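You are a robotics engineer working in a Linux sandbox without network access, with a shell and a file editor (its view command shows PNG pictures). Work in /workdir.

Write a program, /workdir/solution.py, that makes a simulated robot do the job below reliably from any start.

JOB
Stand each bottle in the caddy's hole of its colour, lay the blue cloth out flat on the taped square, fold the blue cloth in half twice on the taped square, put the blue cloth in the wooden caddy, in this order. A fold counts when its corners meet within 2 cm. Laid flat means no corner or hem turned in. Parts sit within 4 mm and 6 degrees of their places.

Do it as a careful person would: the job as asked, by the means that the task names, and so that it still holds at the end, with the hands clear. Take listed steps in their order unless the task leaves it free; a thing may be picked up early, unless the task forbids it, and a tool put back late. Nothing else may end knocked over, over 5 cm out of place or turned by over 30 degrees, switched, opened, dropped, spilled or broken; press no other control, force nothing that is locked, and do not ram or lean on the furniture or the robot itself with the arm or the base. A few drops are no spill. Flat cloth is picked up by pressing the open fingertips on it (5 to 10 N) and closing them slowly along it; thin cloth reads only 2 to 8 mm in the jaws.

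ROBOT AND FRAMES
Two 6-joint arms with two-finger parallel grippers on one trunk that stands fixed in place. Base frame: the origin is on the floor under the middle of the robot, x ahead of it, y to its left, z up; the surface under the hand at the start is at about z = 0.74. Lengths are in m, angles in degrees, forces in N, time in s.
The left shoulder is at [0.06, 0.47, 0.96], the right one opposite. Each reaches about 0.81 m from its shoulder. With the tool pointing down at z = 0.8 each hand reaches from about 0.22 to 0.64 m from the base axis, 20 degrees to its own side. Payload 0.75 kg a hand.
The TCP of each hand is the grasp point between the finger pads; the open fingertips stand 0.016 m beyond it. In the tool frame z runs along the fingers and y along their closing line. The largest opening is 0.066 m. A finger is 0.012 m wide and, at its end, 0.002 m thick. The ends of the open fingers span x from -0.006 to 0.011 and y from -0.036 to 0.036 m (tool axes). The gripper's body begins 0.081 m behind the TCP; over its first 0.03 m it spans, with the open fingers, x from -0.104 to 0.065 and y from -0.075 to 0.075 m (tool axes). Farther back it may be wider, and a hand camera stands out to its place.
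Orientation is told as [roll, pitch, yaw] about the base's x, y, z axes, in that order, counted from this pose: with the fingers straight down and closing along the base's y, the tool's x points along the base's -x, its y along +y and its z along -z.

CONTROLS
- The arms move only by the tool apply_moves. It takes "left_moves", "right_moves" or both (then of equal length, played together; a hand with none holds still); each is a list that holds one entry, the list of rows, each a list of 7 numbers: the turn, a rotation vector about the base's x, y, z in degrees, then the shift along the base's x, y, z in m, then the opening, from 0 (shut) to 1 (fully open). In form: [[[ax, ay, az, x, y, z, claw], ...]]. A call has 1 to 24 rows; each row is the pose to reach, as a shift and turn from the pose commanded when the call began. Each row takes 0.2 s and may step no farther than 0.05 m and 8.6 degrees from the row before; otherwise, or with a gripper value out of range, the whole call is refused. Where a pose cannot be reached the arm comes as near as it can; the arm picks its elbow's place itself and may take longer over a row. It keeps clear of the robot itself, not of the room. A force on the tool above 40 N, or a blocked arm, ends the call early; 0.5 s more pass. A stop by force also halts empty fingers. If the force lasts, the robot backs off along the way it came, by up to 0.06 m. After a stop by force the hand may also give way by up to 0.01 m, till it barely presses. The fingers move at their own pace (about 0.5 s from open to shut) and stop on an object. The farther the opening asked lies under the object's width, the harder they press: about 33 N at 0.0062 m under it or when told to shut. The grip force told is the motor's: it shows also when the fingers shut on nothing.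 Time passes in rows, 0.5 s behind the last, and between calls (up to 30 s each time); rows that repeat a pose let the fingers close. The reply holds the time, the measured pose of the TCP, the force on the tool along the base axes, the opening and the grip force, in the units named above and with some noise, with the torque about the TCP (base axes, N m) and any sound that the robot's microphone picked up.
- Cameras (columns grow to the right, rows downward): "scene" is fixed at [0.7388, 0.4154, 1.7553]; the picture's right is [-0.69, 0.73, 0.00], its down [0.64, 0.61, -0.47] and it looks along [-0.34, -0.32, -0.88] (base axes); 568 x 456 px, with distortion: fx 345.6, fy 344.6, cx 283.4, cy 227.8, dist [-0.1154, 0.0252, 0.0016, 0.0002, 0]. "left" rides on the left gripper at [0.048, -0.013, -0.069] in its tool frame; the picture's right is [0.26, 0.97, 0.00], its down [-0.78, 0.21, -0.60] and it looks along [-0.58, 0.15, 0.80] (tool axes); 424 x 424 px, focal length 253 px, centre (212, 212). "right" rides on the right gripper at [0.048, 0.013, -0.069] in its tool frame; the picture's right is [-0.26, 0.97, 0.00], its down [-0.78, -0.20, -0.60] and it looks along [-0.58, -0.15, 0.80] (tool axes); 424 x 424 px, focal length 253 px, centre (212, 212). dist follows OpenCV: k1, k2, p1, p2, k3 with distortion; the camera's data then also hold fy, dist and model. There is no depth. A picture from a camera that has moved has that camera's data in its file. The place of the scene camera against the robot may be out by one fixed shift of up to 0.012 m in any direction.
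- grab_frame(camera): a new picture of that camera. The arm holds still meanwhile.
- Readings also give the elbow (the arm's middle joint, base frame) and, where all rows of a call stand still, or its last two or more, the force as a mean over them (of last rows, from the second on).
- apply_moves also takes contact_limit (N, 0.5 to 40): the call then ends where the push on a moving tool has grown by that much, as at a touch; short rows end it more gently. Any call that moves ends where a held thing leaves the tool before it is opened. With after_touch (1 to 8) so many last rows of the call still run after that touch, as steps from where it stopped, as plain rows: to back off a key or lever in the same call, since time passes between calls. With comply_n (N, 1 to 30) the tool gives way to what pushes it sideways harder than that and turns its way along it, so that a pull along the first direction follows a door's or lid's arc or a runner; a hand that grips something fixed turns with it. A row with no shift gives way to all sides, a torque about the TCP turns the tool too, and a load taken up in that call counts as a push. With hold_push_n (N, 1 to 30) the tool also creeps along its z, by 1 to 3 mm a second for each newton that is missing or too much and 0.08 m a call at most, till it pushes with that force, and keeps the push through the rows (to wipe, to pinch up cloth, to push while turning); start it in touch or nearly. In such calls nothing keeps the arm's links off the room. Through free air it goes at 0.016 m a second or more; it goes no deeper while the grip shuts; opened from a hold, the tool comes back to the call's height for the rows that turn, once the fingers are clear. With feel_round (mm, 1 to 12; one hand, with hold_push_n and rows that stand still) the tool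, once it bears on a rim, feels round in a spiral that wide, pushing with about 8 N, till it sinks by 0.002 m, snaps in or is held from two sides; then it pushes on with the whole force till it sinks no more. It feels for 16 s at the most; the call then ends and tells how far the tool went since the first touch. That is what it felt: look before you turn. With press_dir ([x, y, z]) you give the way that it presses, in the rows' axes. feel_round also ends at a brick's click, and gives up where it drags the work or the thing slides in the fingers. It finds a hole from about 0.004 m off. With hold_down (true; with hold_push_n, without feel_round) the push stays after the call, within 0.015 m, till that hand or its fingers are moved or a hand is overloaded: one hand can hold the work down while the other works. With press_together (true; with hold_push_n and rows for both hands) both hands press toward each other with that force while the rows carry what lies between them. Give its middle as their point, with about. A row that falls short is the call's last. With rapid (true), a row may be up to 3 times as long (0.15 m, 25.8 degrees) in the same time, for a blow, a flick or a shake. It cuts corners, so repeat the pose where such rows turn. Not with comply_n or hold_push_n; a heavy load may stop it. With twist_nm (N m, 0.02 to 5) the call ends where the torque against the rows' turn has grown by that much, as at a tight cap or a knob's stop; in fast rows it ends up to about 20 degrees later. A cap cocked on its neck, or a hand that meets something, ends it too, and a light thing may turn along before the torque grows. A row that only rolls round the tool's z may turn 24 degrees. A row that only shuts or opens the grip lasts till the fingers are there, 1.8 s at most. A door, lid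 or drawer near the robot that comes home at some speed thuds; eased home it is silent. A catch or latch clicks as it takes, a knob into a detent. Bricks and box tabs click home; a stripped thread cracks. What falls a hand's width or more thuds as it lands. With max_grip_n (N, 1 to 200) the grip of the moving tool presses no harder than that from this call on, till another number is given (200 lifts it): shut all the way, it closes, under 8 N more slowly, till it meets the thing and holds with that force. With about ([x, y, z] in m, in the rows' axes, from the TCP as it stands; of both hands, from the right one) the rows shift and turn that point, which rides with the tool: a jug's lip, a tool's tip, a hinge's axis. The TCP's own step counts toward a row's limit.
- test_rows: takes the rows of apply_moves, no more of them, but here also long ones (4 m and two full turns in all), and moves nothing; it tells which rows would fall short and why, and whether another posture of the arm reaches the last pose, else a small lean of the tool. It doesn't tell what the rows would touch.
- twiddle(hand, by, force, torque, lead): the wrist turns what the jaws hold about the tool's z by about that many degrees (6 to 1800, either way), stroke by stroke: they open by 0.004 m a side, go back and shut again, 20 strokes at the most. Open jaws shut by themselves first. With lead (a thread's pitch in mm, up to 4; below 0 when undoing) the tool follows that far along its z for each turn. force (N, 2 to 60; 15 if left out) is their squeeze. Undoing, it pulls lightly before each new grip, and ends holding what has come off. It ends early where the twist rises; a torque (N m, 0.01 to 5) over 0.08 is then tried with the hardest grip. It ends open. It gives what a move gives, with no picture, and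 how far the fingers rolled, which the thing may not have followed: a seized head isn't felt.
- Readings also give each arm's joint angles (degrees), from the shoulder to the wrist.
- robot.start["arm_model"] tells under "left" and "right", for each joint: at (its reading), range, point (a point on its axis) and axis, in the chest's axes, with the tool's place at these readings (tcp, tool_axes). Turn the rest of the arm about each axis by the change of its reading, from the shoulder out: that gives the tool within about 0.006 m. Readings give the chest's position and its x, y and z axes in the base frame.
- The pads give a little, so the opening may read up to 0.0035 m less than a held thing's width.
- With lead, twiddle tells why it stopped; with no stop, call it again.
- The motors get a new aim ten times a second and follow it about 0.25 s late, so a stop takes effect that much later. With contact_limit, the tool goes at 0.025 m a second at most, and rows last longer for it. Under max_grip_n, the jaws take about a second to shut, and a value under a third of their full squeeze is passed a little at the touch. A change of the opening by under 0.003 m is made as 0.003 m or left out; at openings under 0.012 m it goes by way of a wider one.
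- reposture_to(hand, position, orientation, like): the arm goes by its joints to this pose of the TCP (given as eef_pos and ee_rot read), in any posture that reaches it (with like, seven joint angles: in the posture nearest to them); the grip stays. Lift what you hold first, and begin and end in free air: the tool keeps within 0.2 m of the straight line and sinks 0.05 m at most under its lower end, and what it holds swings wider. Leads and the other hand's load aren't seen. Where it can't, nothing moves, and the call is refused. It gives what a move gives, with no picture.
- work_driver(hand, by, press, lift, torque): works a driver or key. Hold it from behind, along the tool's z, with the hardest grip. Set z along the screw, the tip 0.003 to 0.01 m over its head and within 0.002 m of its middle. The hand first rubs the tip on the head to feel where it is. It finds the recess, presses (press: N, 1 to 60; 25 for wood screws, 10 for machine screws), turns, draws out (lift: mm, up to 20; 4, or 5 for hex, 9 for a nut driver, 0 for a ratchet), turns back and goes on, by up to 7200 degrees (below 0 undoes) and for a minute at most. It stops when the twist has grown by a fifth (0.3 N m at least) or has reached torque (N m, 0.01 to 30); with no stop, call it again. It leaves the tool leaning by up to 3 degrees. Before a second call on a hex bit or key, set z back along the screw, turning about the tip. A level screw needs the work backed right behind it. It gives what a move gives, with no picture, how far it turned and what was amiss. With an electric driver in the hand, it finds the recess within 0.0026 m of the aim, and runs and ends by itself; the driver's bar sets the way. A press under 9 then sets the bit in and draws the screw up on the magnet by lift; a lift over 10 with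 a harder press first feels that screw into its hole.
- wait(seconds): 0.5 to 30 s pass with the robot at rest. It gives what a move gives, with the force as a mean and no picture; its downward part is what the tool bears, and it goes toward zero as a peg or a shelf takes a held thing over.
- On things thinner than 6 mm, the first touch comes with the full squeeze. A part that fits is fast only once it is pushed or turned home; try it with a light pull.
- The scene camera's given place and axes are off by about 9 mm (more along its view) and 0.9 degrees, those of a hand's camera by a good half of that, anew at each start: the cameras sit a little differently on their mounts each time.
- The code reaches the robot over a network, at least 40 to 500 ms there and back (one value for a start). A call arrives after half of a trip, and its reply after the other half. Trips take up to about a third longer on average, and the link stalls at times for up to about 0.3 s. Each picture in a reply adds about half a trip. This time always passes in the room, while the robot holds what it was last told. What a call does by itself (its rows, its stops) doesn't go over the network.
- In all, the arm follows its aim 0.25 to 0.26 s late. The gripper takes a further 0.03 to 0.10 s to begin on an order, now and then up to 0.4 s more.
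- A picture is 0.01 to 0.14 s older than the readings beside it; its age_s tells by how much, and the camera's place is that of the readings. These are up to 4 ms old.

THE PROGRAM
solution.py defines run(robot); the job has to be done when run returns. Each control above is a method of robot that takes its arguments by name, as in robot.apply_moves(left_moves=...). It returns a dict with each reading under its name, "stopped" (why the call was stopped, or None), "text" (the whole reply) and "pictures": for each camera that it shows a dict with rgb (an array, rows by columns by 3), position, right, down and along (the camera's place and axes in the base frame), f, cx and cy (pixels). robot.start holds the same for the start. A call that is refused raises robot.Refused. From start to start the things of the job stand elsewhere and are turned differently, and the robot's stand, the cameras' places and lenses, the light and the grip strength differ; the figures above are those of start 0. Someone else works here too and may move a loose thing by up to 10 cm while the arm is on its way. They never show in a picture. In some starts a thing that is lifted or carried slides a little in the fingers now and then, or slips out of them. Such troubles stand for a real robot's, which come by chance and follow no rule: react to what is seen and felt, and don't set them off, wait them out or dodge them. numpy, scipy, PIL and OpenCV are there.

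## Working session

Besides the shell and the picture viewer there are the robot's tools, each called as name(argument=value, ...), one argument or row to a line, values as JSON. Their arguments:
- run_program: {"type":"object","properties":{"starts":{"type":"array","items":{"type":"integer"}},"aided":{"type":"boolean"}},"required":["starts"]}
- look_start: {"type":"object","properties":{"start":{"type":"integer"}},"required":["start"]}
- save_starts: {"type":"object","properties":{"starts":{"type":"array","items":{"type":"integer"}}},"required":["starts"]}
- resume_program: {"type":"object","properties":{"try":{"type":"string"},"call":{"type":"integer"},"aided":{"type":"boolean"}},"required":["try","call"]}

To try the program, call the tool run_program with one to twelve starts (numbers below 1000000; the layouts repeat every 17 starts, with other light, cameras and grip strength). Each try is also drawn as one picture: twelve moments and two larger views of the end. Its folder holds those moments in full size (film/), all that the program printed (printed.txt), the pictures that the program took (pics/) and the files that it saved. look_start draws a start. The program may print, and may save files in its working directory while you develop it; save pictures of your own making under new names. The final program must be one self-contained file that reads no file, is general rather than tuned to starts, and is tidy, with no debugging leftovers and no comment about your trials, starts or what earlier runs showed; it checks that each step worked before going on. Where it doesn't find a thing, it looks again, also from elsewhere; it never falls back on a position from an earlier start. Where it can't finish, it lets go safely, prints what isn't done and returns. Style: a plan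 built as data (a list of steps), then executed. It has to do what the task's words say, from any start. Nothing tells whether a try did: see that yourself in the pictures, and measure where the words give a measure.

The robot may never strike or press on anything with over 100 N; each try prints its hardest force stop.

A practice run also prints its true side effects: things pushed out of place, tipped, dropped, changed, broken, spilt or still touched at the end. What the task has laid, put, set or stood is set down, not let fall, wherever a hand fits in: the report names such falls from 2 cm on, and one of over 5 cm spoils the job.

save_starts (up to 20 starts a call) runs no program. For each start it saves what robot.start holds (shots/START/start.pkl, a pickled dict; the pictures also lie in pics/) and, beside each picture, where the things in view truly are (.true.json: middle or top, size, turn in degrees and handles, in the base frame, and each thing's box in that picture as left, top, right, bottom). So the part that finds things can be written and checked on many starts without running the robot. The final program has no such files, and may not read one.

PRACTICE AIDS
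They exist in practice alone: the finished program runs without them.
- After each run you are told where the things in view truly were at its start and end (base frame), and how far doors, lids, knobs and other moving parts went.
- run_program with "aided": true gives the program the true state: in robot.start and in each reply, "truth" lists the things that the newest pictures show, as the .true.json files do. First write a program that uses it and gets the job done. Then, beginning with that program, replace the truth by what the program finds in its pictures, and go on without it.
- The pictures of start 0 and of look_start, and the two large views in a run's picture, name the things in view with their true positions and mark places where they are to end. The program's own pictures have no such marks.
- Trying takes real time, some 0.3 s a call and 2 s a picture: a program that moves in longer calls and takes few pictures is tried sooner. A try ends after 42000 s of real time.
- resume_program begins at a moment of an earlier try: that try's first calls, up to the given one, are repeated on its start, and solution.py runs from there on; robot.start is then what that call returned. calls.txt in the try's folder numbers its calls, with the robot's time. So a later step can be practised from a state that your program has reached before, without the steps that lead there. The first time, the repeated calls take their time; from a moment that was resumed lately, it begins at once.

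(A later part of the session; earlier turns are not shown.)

```bash
cd /workdir/dev; sed -n 1,360p m5_cloth.py
```

```text
# ---------------------------------------------------------------- handling the cloth

TIME_LIMIT = 3500.0
HOVER, HANG = 0.09, 0.37
PRESS, FIRM_PRESS, CLOTH_GRIP = 7.0, 15.0, 16.0
LEANS = (0, 8, 16, 24, 32, -8, -16)
# A pinch leaves a crease, and a creased corner curls: so the cloth is taken this far from its corners.
OFF_CORNER, HEM_BITE, TIP_BITE, CORNER_BITE = 0.035, 0.028, 0.03, 0.034
# A ridge is pinched up that far from the cloth's edge and that wide; the later ones are tried after a miss.
RIDGES = ((0.02, 0.039), (0.028, 0.046), (0.02, 0.054))
DOUBLE_RIDGES = ((0.009, 0.052), (0.007, 0.046), (0.009, 0.06))
# How thick a pinch of both layers of the halved cloth reads.
BOTH_LAYERS = (0.0029, 0.007)
# How far its fold is drawn ahead as it is lifted, so that the hems arch; the later ones are tried after a miss.
ARCH_DRAWS = (0.0, 0.02, 0.04)
# The ways over the table's edge for the whole and for the folded cloth: how far in from that edge, and how high.
LONG_DRAW = ((-0.03, 0.245), (-0.012, 0.21), (0.05, 0.112), (0.112, 0.068), (0.242, 0.043))
SHORT_DRAW = ((-0.03, 0.085), (-0.023, 0.037), (0.02, 0.034), (0.047, 0.028), (0.098, 0.021))
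# The first fold is laid down turned by so much, so that both arms reach the second.
FOLD_HEADING = -22.0
# The way into the tray, told from its middle: x, y, height, and the wrist's tilt ahead and away from the bottles.
# It curves in from the tray's far side, which turns the trailing cloth so that it fits between the walls.
TOWPATH = ((0.034, 0.277, 0.025, 15, 0), (0.068, 0.226, 0.028, 20, 0), (0.067, 0.163, 0.034, 20, 0), (0.06, 0.138, 0.055, 20, 0),
           (0.046, 0.094, 0.06, 20, 0), (0.017, 0.028, 0.052, 10, 10), (-0.02, -0.041, 0.03, 0, 22), (-0.023, -0.046, 0.016, 0, 22))
TOW_LEVER = 0.095
# How far the robot's platform stands out from its middle, and how high over the table.
PLATFORM = (0.178, 0.095)
# Where the left hand goes to look for the cloth: place and heading. The right hand mirrors it.
SEARCH = (((-0.05, 0.3), 0), ((-0.05, 0.12), -30), ((-0.08, 0.5), 40))


class Miss(Trouble):
    """A pinch has not caught the cloth as it should."""


class Folded(NamedTuple):
    """The outline of a well folded cloth. Layers that do not meet make it larger and less square."""

    parts: tuple
    excess: float
    gaps: tuple
    fill: float


HALVED = Folded((2, 1), 0.004, (0.0135, 0.02, 0.02, 0.0135), 0.94)
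QUARTERED = Folded((2, 2), 0.0085, (0.0108,) * 4, 0.942)
STOWED = Folded((2, 2), 0.007, (0.017,) * 4, 0.936)
# How far a loose corner of the halved cloth may stand up.
LOOSE_CORNER = 0.0145


def overlooking(hand):
    return to([-0.08, SIDE[hand] * 0.21, TABLE + 0.35], tool(-SIDE[hand] * 90, 10), 1.0)


def tilted(R, way, degrees):
    """The axes R with the wrist swung toward the heading way."""
    return exp_rot(np.radians(degrees) * np.r_[along(way + 90), 0]) @ R


class Pinch:
    """Where and how a hand presses its open fingertips down, inset from a place on the cloth's edge."""

    def __init__(self, arm, edge, outward, inset, opening, yaw, lean, layers):
        self.arm, self.hand, self.edge, self.outward, self.inset = arm, arm.name, edge, outward, inset
        self.opening, self.yaw, self.lean, self.layers = opening, yaw, lean, layers
        self.R, self.vertex, self.berth = tool(yaw, lean), None, 0.0
        # How hard it presses, how far the hand follows the outer finger, and how thick the catch may read.
        self.force, self.sweep, self.catch = PRESS, 0.0, (0.0, JAW)

    @property
    def place(self):
        return self.edge - self.inset * self.outward

    @property
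    def bite(self):
        return self.inset + self.opening / 2

    @cached_property
    def shape(self):
        return hand_shape(at(self.place), self.R, self.opening)

    @property
    def awkwardness(self):
        return abs(self.lean) / 20 + max(0.0, abs(wrap(self.yaw - self.arm.facing(self.place))) - 100) / 40


class EdgePinch(Pinch):
    """One fingertip on the table beside the cloth's edge, the other bite inside it. sense: which finger is outside."""

    def __init__(self, arm, edge, outward, bite, sense, lean, layers=1, vertex=None, margin=0.02):
        opening = min(JAW, bite + margin)
        super().__init__(arm, edge, outward, bite - opening / 2, opening, heading(outward) - 90 * sense, lean, layers)
        self.R, self.vertex = tilted(self.R, heading(outward), 1 + layers), vertex


class RidgePinch(Pinch):
    """Both fingertips on the cloth, on either side of a line that is to become a fold."""

    def __init__(self, arm, edge, outward, ridge, yaw, lean, layers=1):
        super().__init__(arm, edge, outward, *ridge, yaw, lean, layers)
        self.berth = 0.02
        if layers > 1:
            self.catch = BOTH_LAYERS


def easiest(pinches):
    if not pinches:
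        raise Trouble("the cloth is out of reach")
    return min(pinches, key=lambda pinch: pinch.awkwardness)


class Carry:
    """The hands that hold the cloth, moved as one. way: the heading across the held edge or ridge."""

    def __init__(self, arms, way, stretch=0.0):
        self.middle, self.way = np.mean([arm.aim[0][:2] for arm in arms], 0), way
        self.holds = {}
        for arm in arms:
            offset = np.r_[arm.aim[0][:2] - self.middle, 0]
            self.holds[arm.name] = offset + stretch / 2 * unit(offset), arm.aim[1]

    def leg(self, middle, height, way, tilt=0.0, step=0.025, claw=None, span=1.0):
        """span: the share of their distance that the hands keep."""
        turn = exp_rot(np.radians(way - self.way) * UP)
        return leg(step, **{hand: to(at(middle, height) + span * turn @ offset, tilted(turn @ R, way, tilt), claw)
                            for hand, (offset, R) in self.holds.items()})

    def hoist(self, height, goal, way, tilt=0.0):
        """The legs that lift the cloth till it hangs free, and swing it round to a place."""
        shares = np.linspace(0, 1, 5)
        return [self.leg(self.middle, 0.5 * height, self.way),
                *(self.leg(self.middle + s * (goal - self.middle), height, self.way + s * (way - self.way), s * tilt) for s in shares),
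                leg(rows=4, **{hand: to() for hand in self.holds})]


class Cloth:
    """Both hands' work on the cloth."""

    def __init__(self, rig, bottles):
        self.rig, self.bottles, self.arms = rig, bottles, rig.arms
        self.chance = np.random.default_rng(0)
        self.chance = np.random.default_rng(START)  #dev
        self.seen, self.seen_at, self.flat_sides = None, None, CLOTH
        # How far its corners were seen not to lie flat, and those that were bent back since it was laid out.
        self.flaws, self.bent = None, []
        # In a row: pinches that caught nothing, attempts to open it up, spreads, and spreads that came out nearly flat.
        self.misses, self.openings, self.spreads, self.near_misses = 0, 0, 0, 0

    @property
    def leniency(self):
        """How much more than at first a result may be off, once the time is running out."""
        return 0.006 * max(0.0, 1 - (TIME_LIMIT - self.rig.time) / 700)

    # Looking.

    def outline(self):
        """The cloth on and around the square, seen anew if a hand has moved since."""
        if self.seen_at != self.rig.moves:
            self.move(leg(**{hand: overlooking(hand) for hand in HANDS}), leg(rows=2, left=to(), right=to()))
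            self.seen, self.seen_at, self.flaws = Outline([self.rig.look(hand) for hand in HANDS]), self.rig.moves, None
            report_cloth(self.seen)  #dev
        return self.seen

    def corner_flaws(self):
        """How far each corner stands up or is turned in, as a look from low across the cloth shows it."""
        outline = self.outline()
        if self.flaws is None:
            self.move(leg(**{h: to(at(outline.centre + [0, SIDE[h] * 0.06], 0.1), tool(-SIDE[h] * 90, 55)) for h in HANDS}),
                      leg(rows=2, left=to(), right=to()))
            views = [self.rig.look(hand) for hand in HANDS]
            self.flaws = np.array([outline.flaw(corner, views[corner // 2]) for corner in range(4)])
            SPY.log[-1]["tag"], SPY.log[-2]["tag"] = "lowr", "lowl"; report_corners(outline, views, self.flaws)  #dev
            self.move(leg(**{hand: overlooking(hand) for hand in HANDS}))
            self.seen_at = self.rig.moves
        return self.flaws

    def unruly_corners(self):
        """The corners of the spread cloth that do not lie flat."""
        return [corner for corner, flaw in enumerate(self.corner_flaws()) if flaw > 0.01 + 0.002 * self.bent.count(corner) + self.leniency]

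    def find(self):
        """The cloth wherever it lies."""
        heap = Outline([self.rig.look("scene")], (0.05, 0.0), 0.65)
        for place, yaw in SEARCH:
            if heap.area > HEAP_AREA:
                break
            self.move(leg(**{h: to(at(np.array(place) * [1, SIDE[h]], 0.35), tool(SIDE[h] * yaw), 1.0) for h in HANDS}),
                      leg(left=to(), right=to()))
            heap = max((Outline([self.rig.look(h)], (0.05, 0.0), 0.65) for h in HANDS), key=lambda found: found.area)
        if heap.area < HEAP_AREA:
            raise Trouble("the blue cloth is not to be seen")
        return heap

    def aim_anew(self, pinch):
        """Corrects a pinch by a look from close above."""
        near = Outline([self.rig.look(pinch.hand)], pinch.place, 0.16)
        SPY.log[-1]["tag"] = "hover"  #dev
        if pinch.vertex is not None:
            shifts = [v.place - pinch.vertex.place for v in near.vertices if v.outward @ pinch.vertex.outward > 0.8]
            shift = min(shifts, key=np.linalg.norm, default=np.ones(2))
            if np.linalg.norm(shift) < 0.018:
                pinch.edge = pinch.edge + shift
                say("   vertex shift", pinch.hand, np.round(shift * 1000, 1))  #dev
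                return
        steps = np.arange(0.025, -0.025, -0.001)
        inside = [step for step in steps if near.found and near.depth(pinch.edge + step * pinch.outward) > 0]
        say("   edge shift", pinch.hand, np.round(inside[:1], 3))  #dev
        if not inside or inside[0] == steps[0]:
            raise Trouble("the cloth's edge is not where it was")
        pinch.edge = pinch.edge + inside[0] * pinch.outward

    # Pinching.

    def feasible(self, pinches):
        """Those of the pinches that the arm can make clear of the robot's platform, the caddy and its bottles."""
        return [pinch for pinch in pinches if pinch.place[0] > TABLE_EDGE + 0.02 and self.is_clear(pinch.shape)
                and all(pinch.arm.reaches(at(pinch.place, height), pinch.R) for height in (0, 0.04))]

    def edge_pinches(self, hand, edge, outward, bite, sense, **more):
        return self.feasible(EdgePinch(self.arms[hand], edge, outward, bite, sense, lean, **more) for lean in LEANS)

    def is_clear(self, shape):
        caddy, low = self.bottles.caddy, shape[shape[:, 2] < TABLE + RIM + 0.008, :2]
        if shape[shape[:, 2] < TABLE + PLATFORM[1], 0].min() < self.rig.calibration.stand()[0][0] + PLATFORM[0]:
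            return False
        return self.bottles.clearance(shape) > 0.012 and (caddy.in_tray(low, -0.008).all() or not caddy.covers(low, 0.008).any())

    def holds(self, hand):
        return self.arms[hand].claw < 0.01 and self.arms[hand].opening > 0.0004

    def check_holds(self, hands):
        if not all(self.holds(hand) for hand in hands):
            raise Trouble("the cloth is not in the fingers")

    def approach(self, *pinches):
        """Goes over the places to pinch and looks at them again."""
        self.move(leg(**{p.hand: to(at(p.place + p.berth * p.outward, HOVER), p.R, 1.0) for p in pinches}),
                  leg(**{p.hand: to() for p in pinches}))
        for pinch in pinches:
            self.aim_anew(pinch)

    def move(self, *legs, free=True, **options):
        """Plays the legs with cloth in the fingers, and goes on where the robot takes its settling for a loss."""
        paths = self.rig.route(legs)
        for _ in range(4):
            try:
                return self.rig.follow(paths, free, **options)
            except Stopped as stop:
                if "left the tool" not in str(stop):
                    raise
            gaps = sum(cdist([self.arms[hand].aim[0]], [waypoint[0] for waypoint in path])[0] for hand, path in paths.items())
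            paths = {hand: path[-1 - gaps[::-1].argmin():] for hand, path in paths.items()}
        raise Trouble("the cloth keeps slipping")

    def take(self, *pinches):
        """Presses the open fingertips down, shuts them slowly and lifts a little."""
        hands = [pinch.hand for pinch in pinches]

        def goals(height=0.0, shut=0.0, push=None):
            floors = {p: p.layers * LAYER / 2 + CADDY_FLOOR * self.bottles.caddy.in_tray(p.place) for p in pinches}
            return {p.hand: to(at(p.place - p.sweep * shut * p.opening / 2 * p.outward, floors[p] + height), p.R,
                               (1 - shut) * p.opening / JAW, push[p.hand] if push else 0.0) for p in pinches}

        self.misses += 1
        self.move(leg(0.03, **goals(0.02)), leg(0.01, **goals(0.007)))
        self.rig.settle(hands, 0.0015)
        self.move(leg(**goals()), free=False)
        push = self.rig.press({p.hand: p.force for p in pinches})
        start = {p.hand: (p.arm.pose()[0], p.arm.force[2]) for p in pinches}  #dev
        narrow = 1 - 0.013 / pinches[0].opening
        self.move(leg(rows=5, **goals(0.0, narrow, push)), free=False, max_grip_n=200)
        light = {p.hand: push[p.hand] * PRESS / p.force for p in pinches}
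        for share in (1.0, 0.5, 0.0):
            shut = goals(0.0, 1.0, {hand: share * light[hand] for hand in hands})
            self.move(leg(**shut), leg(rows=2, **shut), free=False, max_grip_n=CLOTH_GRIP)
            if all(p.arm.opening < 0.003 + p.layers * LAYER for p in pinches):
                break
            say("   reshut", [p.arm.opening for p in pinches])  #dev
        for p in pinches:  #dev
            say("   shut", p.hand, "lean", p.lean, "op", round(p.arm.opening * 1000, 1), "grip", p.arm.grip, "off", np.round((start[p.hand][0] - at(p.place)) * 1000, 1), "slid", np.round((p.arm.pose()[0] - start[p.hand][0])[:2] * 1000, 1), "F", start[p.hand][1], p.arm.force[2])  #dev
        if not all(self.holds(p.hand) and p.catch[0] < p.arm.opening < p.catch[1] for p in pinches):
            self.move(leg(rows=2, **goals(0.0, narrow)), leg(rows=3, **goals(0.0, narrow, light)), leg(rows=5, **goals(push=light)),
                      leg(**goals(push=light)), leg(0.015, **goals(0.03)), free=False)
            raise Miss("the fingers have not caught the cloth")
        self.move(leg(0.012, rows=2, **{h: to(at(self.arms[h].pose()[0], 0.026), claw=0.0) for h in hands}))
        for pinch in pinches:  #dev
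            TUNE["pics"] and (self.rig.look(pinch.hand, "up"), report_hold(pinch))  #dev
        self.check_holds(hands)
        self.misses = 0

    def let_go(self, hands):
        """Opens the fingers a little and draws them off the cloth, the way they point."""
        def drawn(back, rise, more):
            return {h: to(self.arms[h].aim[0] - back * self.arms[h].pose()[1][:, 2] + rise * UP,
                          claw=(self.arms[h].opening + more) / JAW) for h in hands}

        say("   set", cloth_mm(), spread_of(), "tilt", [np.round(np.degrees(np.arcsin(self.arms[h].pose()[1][:2, 2]))).tolist() for h in hands])  #dev
        self.move(leg(rows=2, **drawn(0, 0.002, 0.012)), leg(**{h: to() for h in hands}), leg(0.012, **drawn(0.035, 0.002, 0.012)),
                  leg(0.03, **drawn(0.05, 0.06, 0.028)), free=False)

    def heap_on_square(self, hand):
        """Carries the cloth that hangs from one hand to the square, and draws it out there."""
        mirror = [1, SIDE[hand]]
        self.move(leg(0.03, **{hand: to(at(self.arms[hand].aim[0], 0.3))}), leg(**{OTHER[hand]: resting(OTHER[hand])}),
                  leg(**{hand: to(at(np.array([-0.1, -0.05]) * mirror, 0.27), tool(-45 * SIDE[hand]))}),
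                  leg(0.035, **{hand: to(at(np.array([0.03, 0.05]) * mirror, 0.05))}),
                  leg(0.03, **{hand: to(at(np.array([0.07, 0.08]) * mirror, 0.02))}))
        self.let_go([hand])

    def set_free(self):
        """Lays down what the hands still hold, and lifts them off."""
        holding = [hand for hand in HANDS if self.holds(hand)]
        places = {hand: self.arms[hand].aim[0] for hand in HANDS}
        empty = {h: to(at(places[h], max(0.14, places[h][2] - TABLE)), claw=1.0) for h in HANDS if h not in holding}
        if empty:
            self.move(leg(rows=2, **{h: to(claw=max(self.arms[h].claw, 0.5)) for h in empty}), leg(0.03, **empty))
        if len(holding) == 1:
            self.move(leg(**{h: to(at(places[h], max(0.25, places[h][2] - TABLE))) for h in empty}), leg(**{h: resting(h) for h in empty}))
        if len(holding) == 1 and (places[holding[0]][2] > TABLE + 0.1 or (np.abs(places[holding[0]][:2]) > SQUARE_HALF).any()):
            self.heap_on_square(holding[0])
        elif holding:
            middle = np.mean([places[h][:2] for h in holding], 0)
            shift = (np.clip(middle, -0.08, 0.08) - middle) * (len(holding) - 1)
            try:
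                self.move(leg(0.03, **{h: to(places[h] + np.r_[shift / 2, 0]) for h in holding}),
                          leg(0.03, **{h: to(at(places[h][:2] + shift, 0.015)) for h in holding}), free=False)
            except Stopped:
                self.let_go(holding[:1])
                raise
            self.let_go(holding)

    def draw_in(self, carry, stations, y, tilt):
        """Lets the hanging cloth down beyond the table's edge and draws it in; the edge smooths its lower corners."""
        self.check_holds(HANDS)
        return [carry.leg([TABLE_EDGE + x, y], height, 0, tilt, 0.008 + stations[-1][0] / 14) for x, height in stations]

    # Bringing it to the square.

    def middle_pinch(self, heap, whim):
        """A pinch with both fingertips on the cloth, as near its middle as may be. whim: a shift and a turn off that."""
        spots = [spot for spot in grid(heap.centre, 0.16, 0.02) if heap.depth(spot) > 0.012]
        for spot in sorted(spots, key=lambda spot: dist(spot, heap.centre + whim[:2])):
            arm = self.arms[HANDS[int(spot[1] < 0)]]
            for turn in (0, -45, 45):
                yaw = arm.facing(spot) + whim[2] + turn
                options = self.feasible(Pinch(arm, spot, along(yaw + 90), 0.0, JAW, yaw, lean, 3) for lean in LEANS)
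                if options:
                    return easiest(options)
        raise Trouble("the cloth is out of reach")

    def fetch(self):
        """Takes the cloth by its middle and lays it on the square."""
        whim = self.chance.uniform(-1, 1, 3) * [0.03, 0.03, 80] * (self.misses > 0)
        pinch = self.middle_pinch(self.find(), whim)
        for height in (0.22, 0.14):
            hand = pinch.hand
            self.move(leg(**{hand: to(at(pinch.place, height), pinch.R, 1.0), OTHER[hand]: resting(OTHER[hand])}),
                      leg(**{hand: to()}))
            heap = Outline([self.rig.look(hand)], pinch.place, 0.22)
```

```bash
cd /workdir/dev; sed -n 360,700p m5_cloth.py
```

```text
            heap = Outline([self.rig.look(hand)], pinch.place, 0.22)
            if not heap.found:
                raise Trouble("the cloth is not where it was")
            pinch = self.middle_pinch(heap, whim)
        if self.misses or self.bottles.caddy.in_tray(pinch.place):
            pinch.force = FIRM_PRESS
        say("FETCH", pinch.hand, pinch.place)  #dev
        self.move(leg(**{pinch.hand: to(at(pinch.place, HOVER), pinch.R, 1.0)}))
        self.take(pinch)
        self.heap_on_square(pinch.hand)

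    # Opening it up.

    def trail(self, hand):
        """Lets the cloth hang from one hand and draws it out across the square; the other hand then looks."""
        other, side = OTHER[hand], SIDE[hand]
        start, end = np.array([-0.18, -0.14 * side]), np.array([0.11, 0.17 * side])
        way = unit(end - start)
        R = tool(heading(way) - 90 * side)
        self.move(leg(**{hand: to(at((self.arms[hand].aim[0][:2] + start) / 2, 0.25)), other: resting(other)}),
                  leg(**{hand: to(at(start, HANG), R)}), leg(rows=3, **{hand: to()}),
                  leg(0.035, **{hand: to(at(end - 0.11 * way, 0.04))}), leg(0.03, **{hand: to(at(end, 0.02))}))
        self.check_holds([hand])
        self.move(leg(**{other: overlooking(other)}), leg(**{other: to()}))
        outline = Outline([self.rig.look(other)])
        SPY.log[-1]["tag"] = "trail"  #dev
        return outline

    def tip_pinches(self, hand, vertex):
        """The pinches at a pointed place, each with how little it is liked."""
        return [(pinch.awkwardness + abs(turn) / 25 + 1.5 * (sense != SIDE[hand]), pinch) for turn, sense in product((0, -25, 25), (1, -1))
                for pinch in self.edge_pinches(hand, vertex.place, along(heading(vertex.outward) + turn), TIP_BITE, sense, vertex=vertex)]

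    def first_hold(self, outline):
        """The pinch at the likeliest corner; the more often that has led nowhere, the more is left to chance."""
        doubts = {vertex: min(vertex.unlike_corner, 6.0) + self.openings ** 2 * self.chance.random() for vertex in outline.vertices}
        options = [(doubts[vertex] + cost / 2 + self.chance.random(), pinch) for vertex in sorted(doubts, key=doubts.get)[:5]
                   for hand in HANDS for cost, pinch in self.tip_pinches(hand, vertex)]
        return min(options, key=lambda option: option[0], default=(0, None))[1]

    def second_hold(self, holder, outline):
        """Where the free hand takes the trailing cloth, and how long the trail is."""
        p, R = holder.pose()
        length = np.linalg.norm(outline.points - p[:2], axis=1).max() if outline.found else 0.0
        options = []
        for vertex in outline.vertices:
            span, flaw = dist(vertex.place, p[:2]), min(vertex.unlike_corner, 4.0) / 2
            dislike = flaw + 60 * (length - span)
            if length > 0.29:
                dislike = min(dislike + 1.5, 2 * flaw + 60 * max(0.0, span - 0.265) + 100 * max(0.0, 0.21 - span))
            if dislike < 6:
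                options += [(dislike + cost / 3, pinch) for cost, pinch in self.tip_pinches(OTHER[holder.name], vertex)
                            if cdist(pinch.shape, hand_shape(p, R)).min() > 0.035]
        if not options:
            raise Trouble("the trailing cloth shows no tip to take")
        return min(options, key=lambda option: option[0])[1], length

    def open_up(self, held):
        """Passes the cloth from hand to hand by its lowest tip till both hold it far apart, and lays it out."""
        say("OPEN UP", held.hand, np.round(held.edge, 3), round(held.vertex.unlike_corner, 1))  #dev
        self.move(leg(**{OTHER[held.hand]: resting(OTHER[held.hand])}))
        self.approach(held)
        self.take(held)
        for passes in range(4):
            second, length = self.second_hold(held.arm, self.trail(held.hand))
            report_hold(held); say("TRAIL", round(length, 3), (np.round(second.edge, 3), round(dist(second.edge, held.arm.pose()[0][:2]), 3), round(second.vertex.angle), round(second.vertex.unlike_corner, 1)))  #dev
            self.approach(second)
            try:
                self.take(second)
            except Miss:
                say("   second hold missed")  #dev
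                if self.misses > 1 or passes == 3:
                    raise
                self.move(leg(0.03, **{second.hand: to(at(second.place, HOVER))}))
                continue
            if length > 0.24 or passes == 3:
                break
            self.let_go([held.hand])
            held = second
        carry = self.hang_taut(dict.fromkeys(HANDS, tool(0)), 0.36)
        # Held far apart it hangs short and need not be drawn far. It is slackened, or it would spring aside when let go.
        end = np.interp(dist(*(arm.pose()[0] for arm in self.arms.values())), (0.26, 0.3), (0.11, 0.055))
        self.move(*self.draw_in(carry, LONG_DRAW, 0.0, 0), carry.leg([end, 0], 0.03, 0, span=0.95), free=False)
        self.let_go(HANDS)

    def hang_taut(self, axes, widest):
        """Lets the cloth hang between both hands beyond the table's edge, and draws them apart till it is taut."""
        arms = self.arms
        left, right = (arms[h].pose()[0][:2] for h in HANDS)
        width, turn, goal = dist(left, right) - 0.01, wrap(heading(left - right) - 90), np.array([TABLE_EDGE - 0.025, 0.0])

        def pair(middle, height, share=1.0):
            goals = {}
            for h in HANDS:
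                p = at(middle + SIDE[h] * width / 2 * along(90 + (1 - share) * turn), height)
                spin = arms[h].yaw_of(at(goal), axes[h]) - arms[h].yaw_of(*arms[h].aim)
                goals[h] = to(p, between((*arms[h].aim, 0, 0), (p, axes[h], 0, 0), [share], spin)[0][1])
            return goals

        self.move(leg(0.03, **pair((left + right) / 2, 0.14, 0.0)), leg(**pair((left + right) / 4 + 0.3 * goal, 0.24, 0.5)),
                  leg(**pair(0.6 * goal, 0.3)), leg(**pair(goal, 0.29)))
        while width < widest:
            self.check_holds(HANDS)
            width += 0.012
            self.move(leg(rows=2, **pair(goal, 0.29)), free=False)
            reached = dist(*(arms[h].pose()[0] for h in HANDS))
            say("   stretch", round(width, 3), round(reached, 3), [arms[h].force.tolist() for h in HANDS], [arms[h].opening for h in HANDS])  #dev
            if reached < width - 0.009:
                return Carry(arms.values(), 0, reached - 0.001 - width)
        return Carry(arms.values(), 0)

    def hem_pinches(self, first, second):
        """The best two pinches for the hem that runs anticlockwise between two corners, with how little they are liked; or None."""
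        outward, options = along(heading(second - first) - 90), []
        for hand, (corner, other) in zip(HANDS, sorted(permutations((first, second)), key=lambda ends: -ends[0][1])):
            inward = unit(other - corner)
            edge, sense = corner + OFF_CORNER * inward, 1 if wrap(heading(outward) - heading(inward)) > 0 else -1
            options.append(self.edge_pinches(hand, edge, outward, HEM_BITE, sense))
        pairs = [(sum(abs(pinch.lean - 16) / 30 for pinch in pair), pair) for pair in product(*options)
                 if cdist(pair[0].shape, pair[1].shape).min() > 0.045]
        return min(pairs, key=lambda option: option[0], default=None)

    def best_hem(self, outline):
        """The two pinches for the likeliest hem that the hands can take, or None."""
        options = []
        for doubt, first, second in sorted(outline.hems(), key=lambda hem: hem[0])[:6]:
            best = self.hem_pinches(first.place, second.place)
            say("  hem", round(doubt, 1), np.round(first.place, 3), np.round(second.place, 3), best and (round(best[0], 1), [p.lean for p in best[1]]))  #dev
            if best and all(abs(outline.depth(pinch.edge)) < 0.02 for pinch in best[1]):
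                # Laid out by its far hem once more, the cloth would come to lie just as it does.
                same = self.spreads > 0 and best[1][0].outward[0] > 0.7
                options.append((doubt + best[0] / 2 + 3 * same + (1 + self.spreads) * self.chance.random(), best[1]))
        return min(options, key=lambda option: option[0], default=(0, None))[1]

    def spread(self, pair):
        """Takes the cloth by the ends of one hem and lays it out."""
        say("SPREAD", round(OFF_CORNER * 1000), "bite", pair[0].bite, "sense", round(wrap(pair[0].yaw - heading(pair[0].outward)) / -90), "force", pair[0].force, [np.round(p.edge, 3) for p in pair])  #dev
        self.approach(*pair)
        self.take(*pair)
        carry = self.hang_taut({p.hand: tool(-90 * SIDE[p.hand], max(p.lean, 8)) for p in pair}, 0.277 - 2 * OFF_CORNER)
        depth = np.clip(CLOTH.sum() - dist(*(arm.pose()[0] for arm in self.arms.values())) - 2 * OFF_CORNER, *CLOTH)
        end = depth - CLOTH.mean() / 2 - pair[0].bite - 0.005
        self.move(*self.draw_in(carry, LONG_DRAW, 0.0, 25), carry.leg([end - 0.008, 0], 0.045, 0, 25, 0.02),
                  carry.leg([end, 0], 0.035, 0, 25, 0.012), free=False)
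        say("   set", cloth_mm(), spread_of(), "tilt", [np.round(np.degrees(np.arcsin(self.arms[h].pose()[1][:2, 2]))).tolist() for h in HANDS])  #dev
        # The fingers open on their way ahead, or the pinched hem would fall back onto the cloth.
        self.move(carry.leg([end + 0.014, 0], 0.031, 0, 20, claw=0.35), carry.leg([end + 0.042, 0], 0.022, 0, 5, 0.016),
                  carry.leg([end + 0.042, 0], 0.09, 0, 0, 0.035), free=False)

    def uncurl(self, corner):
        """Strokes a corner out and bends it the other way, by drawing it up into a low ridge between the fingertips."""
        place, outward = self.outline().apex(corner)
        self.bent.append(corner)
        pinch = easiest(self.feasible(Pinch(arm, place, outward, 0.023, 0.034, heading(outward) - 90 * sense, lean, 1)
                                      for arm, sense, lean in product(self.arms.values(), (1, -1), LEANS)))
        hand, share = pinch.hand, 0.4 + 0.15 * self.bent.count(corner)
        middle = pinch.place + 0.0045 * np.sign(pinch.lean) * along(pinch.yaw)
        say("UNCURL", corner, hand, "lean", pinch.lean, "share", share)  #dev

        def goal(inset, height, shut=0.0, push=0.0):
            return {hand: to(at(middle - inset * outward, height), pinch.R, (1 - shut) * pinch.opening / JAW, push)}

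        self.move(leg(**{OTHER[hand]: resting(OTHER[hand])}), leg(**goal(0.034, 0.1)), leg(0.025, **goal(0.034, 0.009)))
        self.rig.settle([hand])
        self.move(leg(0.01, **goal(0.002, 0.005)), leg(**goal(0, 0.001)), free=False)
        push = self.rig.press({hand: 4.0})[hand]
        self.move(leg(rows=3, **goal(0, 0.001, share, push)), leg(rows=4, **goal(0, 0.001, share, push)),
                  leg(rows=3, **goal(0, 0.001, 0, push)), leg(**goal(0, 0.001, 0, push)),
                  leg(0.015, **goal(0, 0.03)), leg(**goal(0, 0.1)), free=False, max_grip_n=200)

    def is_laid_out(self):
        """Whether the whole cloth lies in one layer on the square, but for the tips of its corners."""
        outline, slack = self.outline(), 0.007 + 0.001 * min(self.near_misses, 3) + self.leniency / 3
        return outline.found and outline.is_spread(slack) and outline.gaps.max() < 0.027 and outline.is_on_square()

    def is_flat(self):
        flat = self.is_laid_out() and not self.unruly_corners()
        if flat:
            self.flat_sides = self.outline().sides
        return flat

    def flatten(self):
        """Does the next thing toward a cloth that lies flat on the square."""
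        outline = self.outline()
        if self.is_laid_out() and all(self.bent.count(corner) < 2 for corner in self.unruly_corners()):
            return self.uncurl(self.unruly_corners()[0])
        self.bent = []
        if not outline.is_mostly_on_square():
            return self.fetch()
        self.near_misses += outline.is_spread(0.015)
        promising = (self.spreads < 4 or outline.is_spread(0.015)) and outline.area > 0.42 * CLOTH.prod()
        hem = promising and self.best_hem(outline)
        self.spreads = self.spreads + 1 if hem else 0
        held = not hem and self.openings < 5 and self.first_hold(outline)
        self.openings = self.openings + 1 if held else 0
        return self.spread(hem) if hem else self.open_up(held) if held else self.fetch()

    # Folding: the line of the fold is pinched up and lifted, so that the two halves hang together.

    def first_fold_place(self):
        """Where the middle of the halved cloth is to lie: on the square, and within the right arm's reach."""
        place, arm = np.array([-0.055, -0.022]), self.arms["right"]
        beyond = arm.overreach(at(place + 0.044 * along(FOLD_HEADING)), tool(FOLD_HEADING, -8)) + 0.004
        return place - np.clip(beyond, 0.0, 0.03) * along(arm.facing(place))

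    def fold_once(self):
        say("FOLD 1", "Q"); SPY.fold_at = SPY.n  #dev
        outline, ridge = self.outline(), RIDGES[self.misses % len(RIDGES)]
        near_right, far_right, far_left, near_left = outline.box
        left, right = (near_left + far_left) / 2, (near_right + far_right) / 2
        across = unit(left - right)
        pair = (RidgePinch(self.arms["left"], left, across, ridge, heading(-across), 16),
                RidgePinch(self.arms["right"], right, -across, ridge, heading(across), 16))
        self.approach(*pair)
        self.take(*pair)
        self.spreads, self.near_misses, self.bent = 0, 0, []
        carry, on = Carry(self.arms.values(), heading(across) - 90, 0.004), np.array([TABLE_EDGE + 0.11, -0.025])
        end = self.first_fold_place() + (outline.sides[0] / 4 - ridge[1] / 2 + 0.004) * along(FOLD_HEADING)
        self.move(*carry.hoist(0.14, np.array([TABLE_EDGE - 0.033, on[1]]), 0, 25))
        self.move(*self.draw_in(carry, SHORT_DRAW, on[1], 25),
                  *(carry.leg(on + s * (end - on), 0.02, s * FOLD_HEADING, 25, 0.018) for s in (0.3, 0.6, 0.94)),
                  carry.leg(end, 0.008, FOLD_HEADING, 25, 0.008), free=False)
        self.let_go(HANDS)

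    def is_folded(self, outline, state):
        if not outline.found:
            return False
        excess = np.sort(outline.sides) - np.sort(self.flat_sides / state.parts)
        np.abs(excess).max() < 0.03 and say("   excess", state.parts, np.round(excess * 1000, 1), "fill", round(outline.area / outline.sides.prod(), 3), "gaps", np.round(outline.gaps * 1000, 1))  #dev
        return (np.abs(excess).max() < state.excess + self.leniency and (outline.gaps - self.leniency < state.gaps).all()
                and outline.area > (state.fill - 4 * self.leniency) * outline.sides.prod())

    def is_halved(self):
        outline = self.outline()
        return (self.is_folded(outline, HALVED) and (np.abs(outline.centre) < SQUARE_HALF - 0.06).all()
                and self.corner_flaws()[[0, 3]].max() < LOOSE_CORNER + self.leniency)

    def take_arch(self, place, way):
        """The right hand lifts the fold till the hems arch, and the left hand shuts on both of them."""
        left, right = self.arms["left"], self.arms["right"]
        fold = right.aim[0][:2]
        for draw in ARCH_DRAWS:
            say("   draw", draw)  #dev
            self.move(leg(0.015, right=to(at(fold + draw * way, 0.05)), left=to(at(place + (draw - 0.015) * way, 0.08))),
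                      leg(0.015, left=to(at(place + draw * way, 0.01))), leg(left=to()))
            self.rig.settle(["left"], 0.003, 0.004)
            TUNE["pics"] and self.rig.look("left", "open"); say("   open", cloth_mm(), np.round((left.pose()[0] - left.aim[0]) * 1000, 1), left.force)  #dev
            self.move(leg(rows=4, left=to(claw=0.3)), free=False, max_grip_n=200)
            for _ in range(2):
                self.move(leg(left=to(claw=0.0)), leg(rows=2, left=to()), free=False, max_grip_n=CLOTH_GRIP)
                if left.opening < BOTH_LAYERS[1]:
                    break
                say("   reshut", left.opening)  #dev
            TUNE["pics"] and self.rig.look("left", "shut"); say("   arch", round(left.opening * 1000, 1), left.grip, round(right.opening * 1000, 1), cloth_mm(), spread_of())  #dev
            if BOTH_LAYERS[0] < left.opening < BOTH_LAYERS[1]:
                return
            self.move(leg(rows=3, left=to(claw=1.0)), leg(left=to()), free=False, max_grip_n=200)
        raise Miss("the fingers have not caught both hems")

    def fold_twice(self):
        """The right hand lifts the middle of the first fold; the two hems rise into one arch, which the left hand takes."""
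        outline, left, right = self.outline(), self.arms["left"], self.arms["right"]
        middles = (outline.box + np.roll(outline.box, 1, 0)) / 2
        ends = middles[::2] if dist(*middles[::2]) < dist(*middles[1::2]) else middles[1::2]
        hems, fold = sorted(ends, key=lambda end: end @ [1, -1])
        way, ridge = unit(fold - hems), DOUBLE_RIDGES[self.misses % len(DOUBLE_RIDGES)]
        for lean in (-8, -4, 0, 4, 8):
            pinch = RidgePinch(right, fold, way, ridge, heading(way), lean, 2)
            if right.reaches(at(pinch.place), pinch.R):
                break
        say("FOLD 2", np.round(hems, 3), np.round(fold, 3), round(heading(way)), "lean", lean, "ridge", ridge, {})  #dev
        self.move(leg(left=to(at(hems - 0.04 * way, 0.12), tool(heading(way), 32), 1.0)))
        self.approach(pinch)
        self.take(pinch)
        self.take_arch(right.pose()[0][:2] - (dist(hems, fold) - 0.024 - pinch.inset) * way, way)
        level = right.aim[0] - dist(left.pose()[0], right.pose()[0]) * np.r_[way, 0]
        self.move(leg(0.015, left=to(level, tool(heading(way), 18)), right=to(R=tool(heading(way), -12))))
        self.check_holds(HANDS)
        carry = Carry(self.arms.values(), heading(-way) - 90, 0.002)
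        self.move(*carry.hoist(0.145, np.array([TABLE_EDGE - 0.033, 0.0]), 0, 25))
        TUNE["pics"] and self.rig.look("left", "hang"); say("   hang", round(left.opening * 1000, 1), round(right.opening * 1000, 1), cloth_mm(), spread_of())  #dev
        SHORT_DRAW = globals()["SHORT_DRAW"]  #dev
        if TUNE["pics"] and self.chance.random() < 0.5:  #dev
            self.move(*self.draw_in(carry, SHORT_DRAW, 0.0, 25)[:2], free=False); self.rig.look("left", "dip"); SHORT_DRAW = SHORT_DRAW[2:]  #dev
            say("   dip", cloth_mm(), np.round((left.pose()[0] - at([0, 0])) * 1000), left.force, right.force)  #dev
        self.move(*self.draw_in(carry, SHORT_DRAW, 0.0, 25), carry.leg([-0.006, 0], 0.022, 0, 25, 0.018),
                  carry.leg([0, 0], 0.011, 0, 25, 0.008), free=False)
        self.let_go(HANDS)

    def is_quartered(self):
        self.is_folded(self.outline(), Folded((2, 2), 0.014, 0.02, 0.9)) and TUNE['low'] and self.corner_flaws()  #dev
        return self.is_folded(self.outline(), QUARTERED)

    # Putting it away.

    def tow(self, arm, way, path):
        """The legs that drag the cloth along a path by one corner; the hand turns with the cloth as it trails behind."""
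        carry, here, legs = Carry([arm], way), np.r_[arm.aim[0][:2], arm.aim[0][2] - TABLE, 0, 0], []
        for goal in path:
            steps = int(np.ceil(dist(here[:3], goal[:3]) / 0.016))
            stride = (goal - here) / steps
            for _ in range(steps):
                here, way = here + stride, heading(TOW_LEVER * along(way) + stride[:2])
                p, R, _, _ = carry.leg(here[:2], here[2], way, here[3])[0][arm.name]
                legs.append(leg(**{arm.name: to(p, tilted(R, way + 90, here[4]))}))
        return legs

    def stow(self):
        """Takes the folded cloth by the corner where its folds meet, and draws it over the caddy's rim into the tray."""
        say("STOW")  #dev
        outline = self.outline()
        corner, outward = outline.box[1], along(outline.skew - 45)
        vertex = next((vertex for vertex in outline.vertices if dist(vertex.place, corner) < 0.015), None)
        self.move(leg(left=resting("left")))
        self.bottles.find_caddy_again()
        caddy, bite = self.bottles.caddy, CORNER_BITE + 0.005 * (self.misses % 3)
        pinch = easiest(self.edge_pinches("right", vertex.place if vertex else corner, outward, bite, -1,
                                          layers=4, vertex=vertex, margin=0.01))
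        pinch.sweep, pinch.catch = 1.0, (0.0025, JAW)
        self.approach(pinch)
        self.take(pinch)
        legs = self.tow(pinch.arm, heading(outward),
                        [np.r_[caddy.tray + x * along(caddy.yaw) + y * along(caddy.yaw + 90), rest] for x, y, *rest in TOWPATH])
        self.move(*legs[:len(legs) // 2])
        TUNE["pics"] and (self.rig.look("right", "hangr"), say("   hang", cloth_mm(), spread_of()))  #dev
        self.check_holds(["right"])
        self.move(*legs[len(legs) // 2:], free=False)
        self.let_go(["right"])

    def is_stowed(self):
        """Whether the cloth lies in the tray, and is still folded as it was."""
        if self.seen_at == self.rig.moves and self.outline().is_mostly_on_square():
            return False
        caddy = self.bottles.caddy
        views = [self.bottles.look_from(caddy.tray - 0.06 * along(yaw), 0.26, yaw) for yaw in (caddy.yaw - 90, caddy.yaw + 90)]
        outline = Outline(views, caddy.tray, 0.2, CADDY_FLOOR + LAYER)
        SPY.log[-1]["tag"], SPY.log[-2]["tag"] = "end", "end2"; say("END", cloth_mm(), spread_of(), outline.found and (np.round(outline.sides, 3), np.round(outline.gaps, 3)))  #dev
        return self.is_folded(outline, STOWED) and caddy.in_tray(outline.points, 0.012).all()
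```

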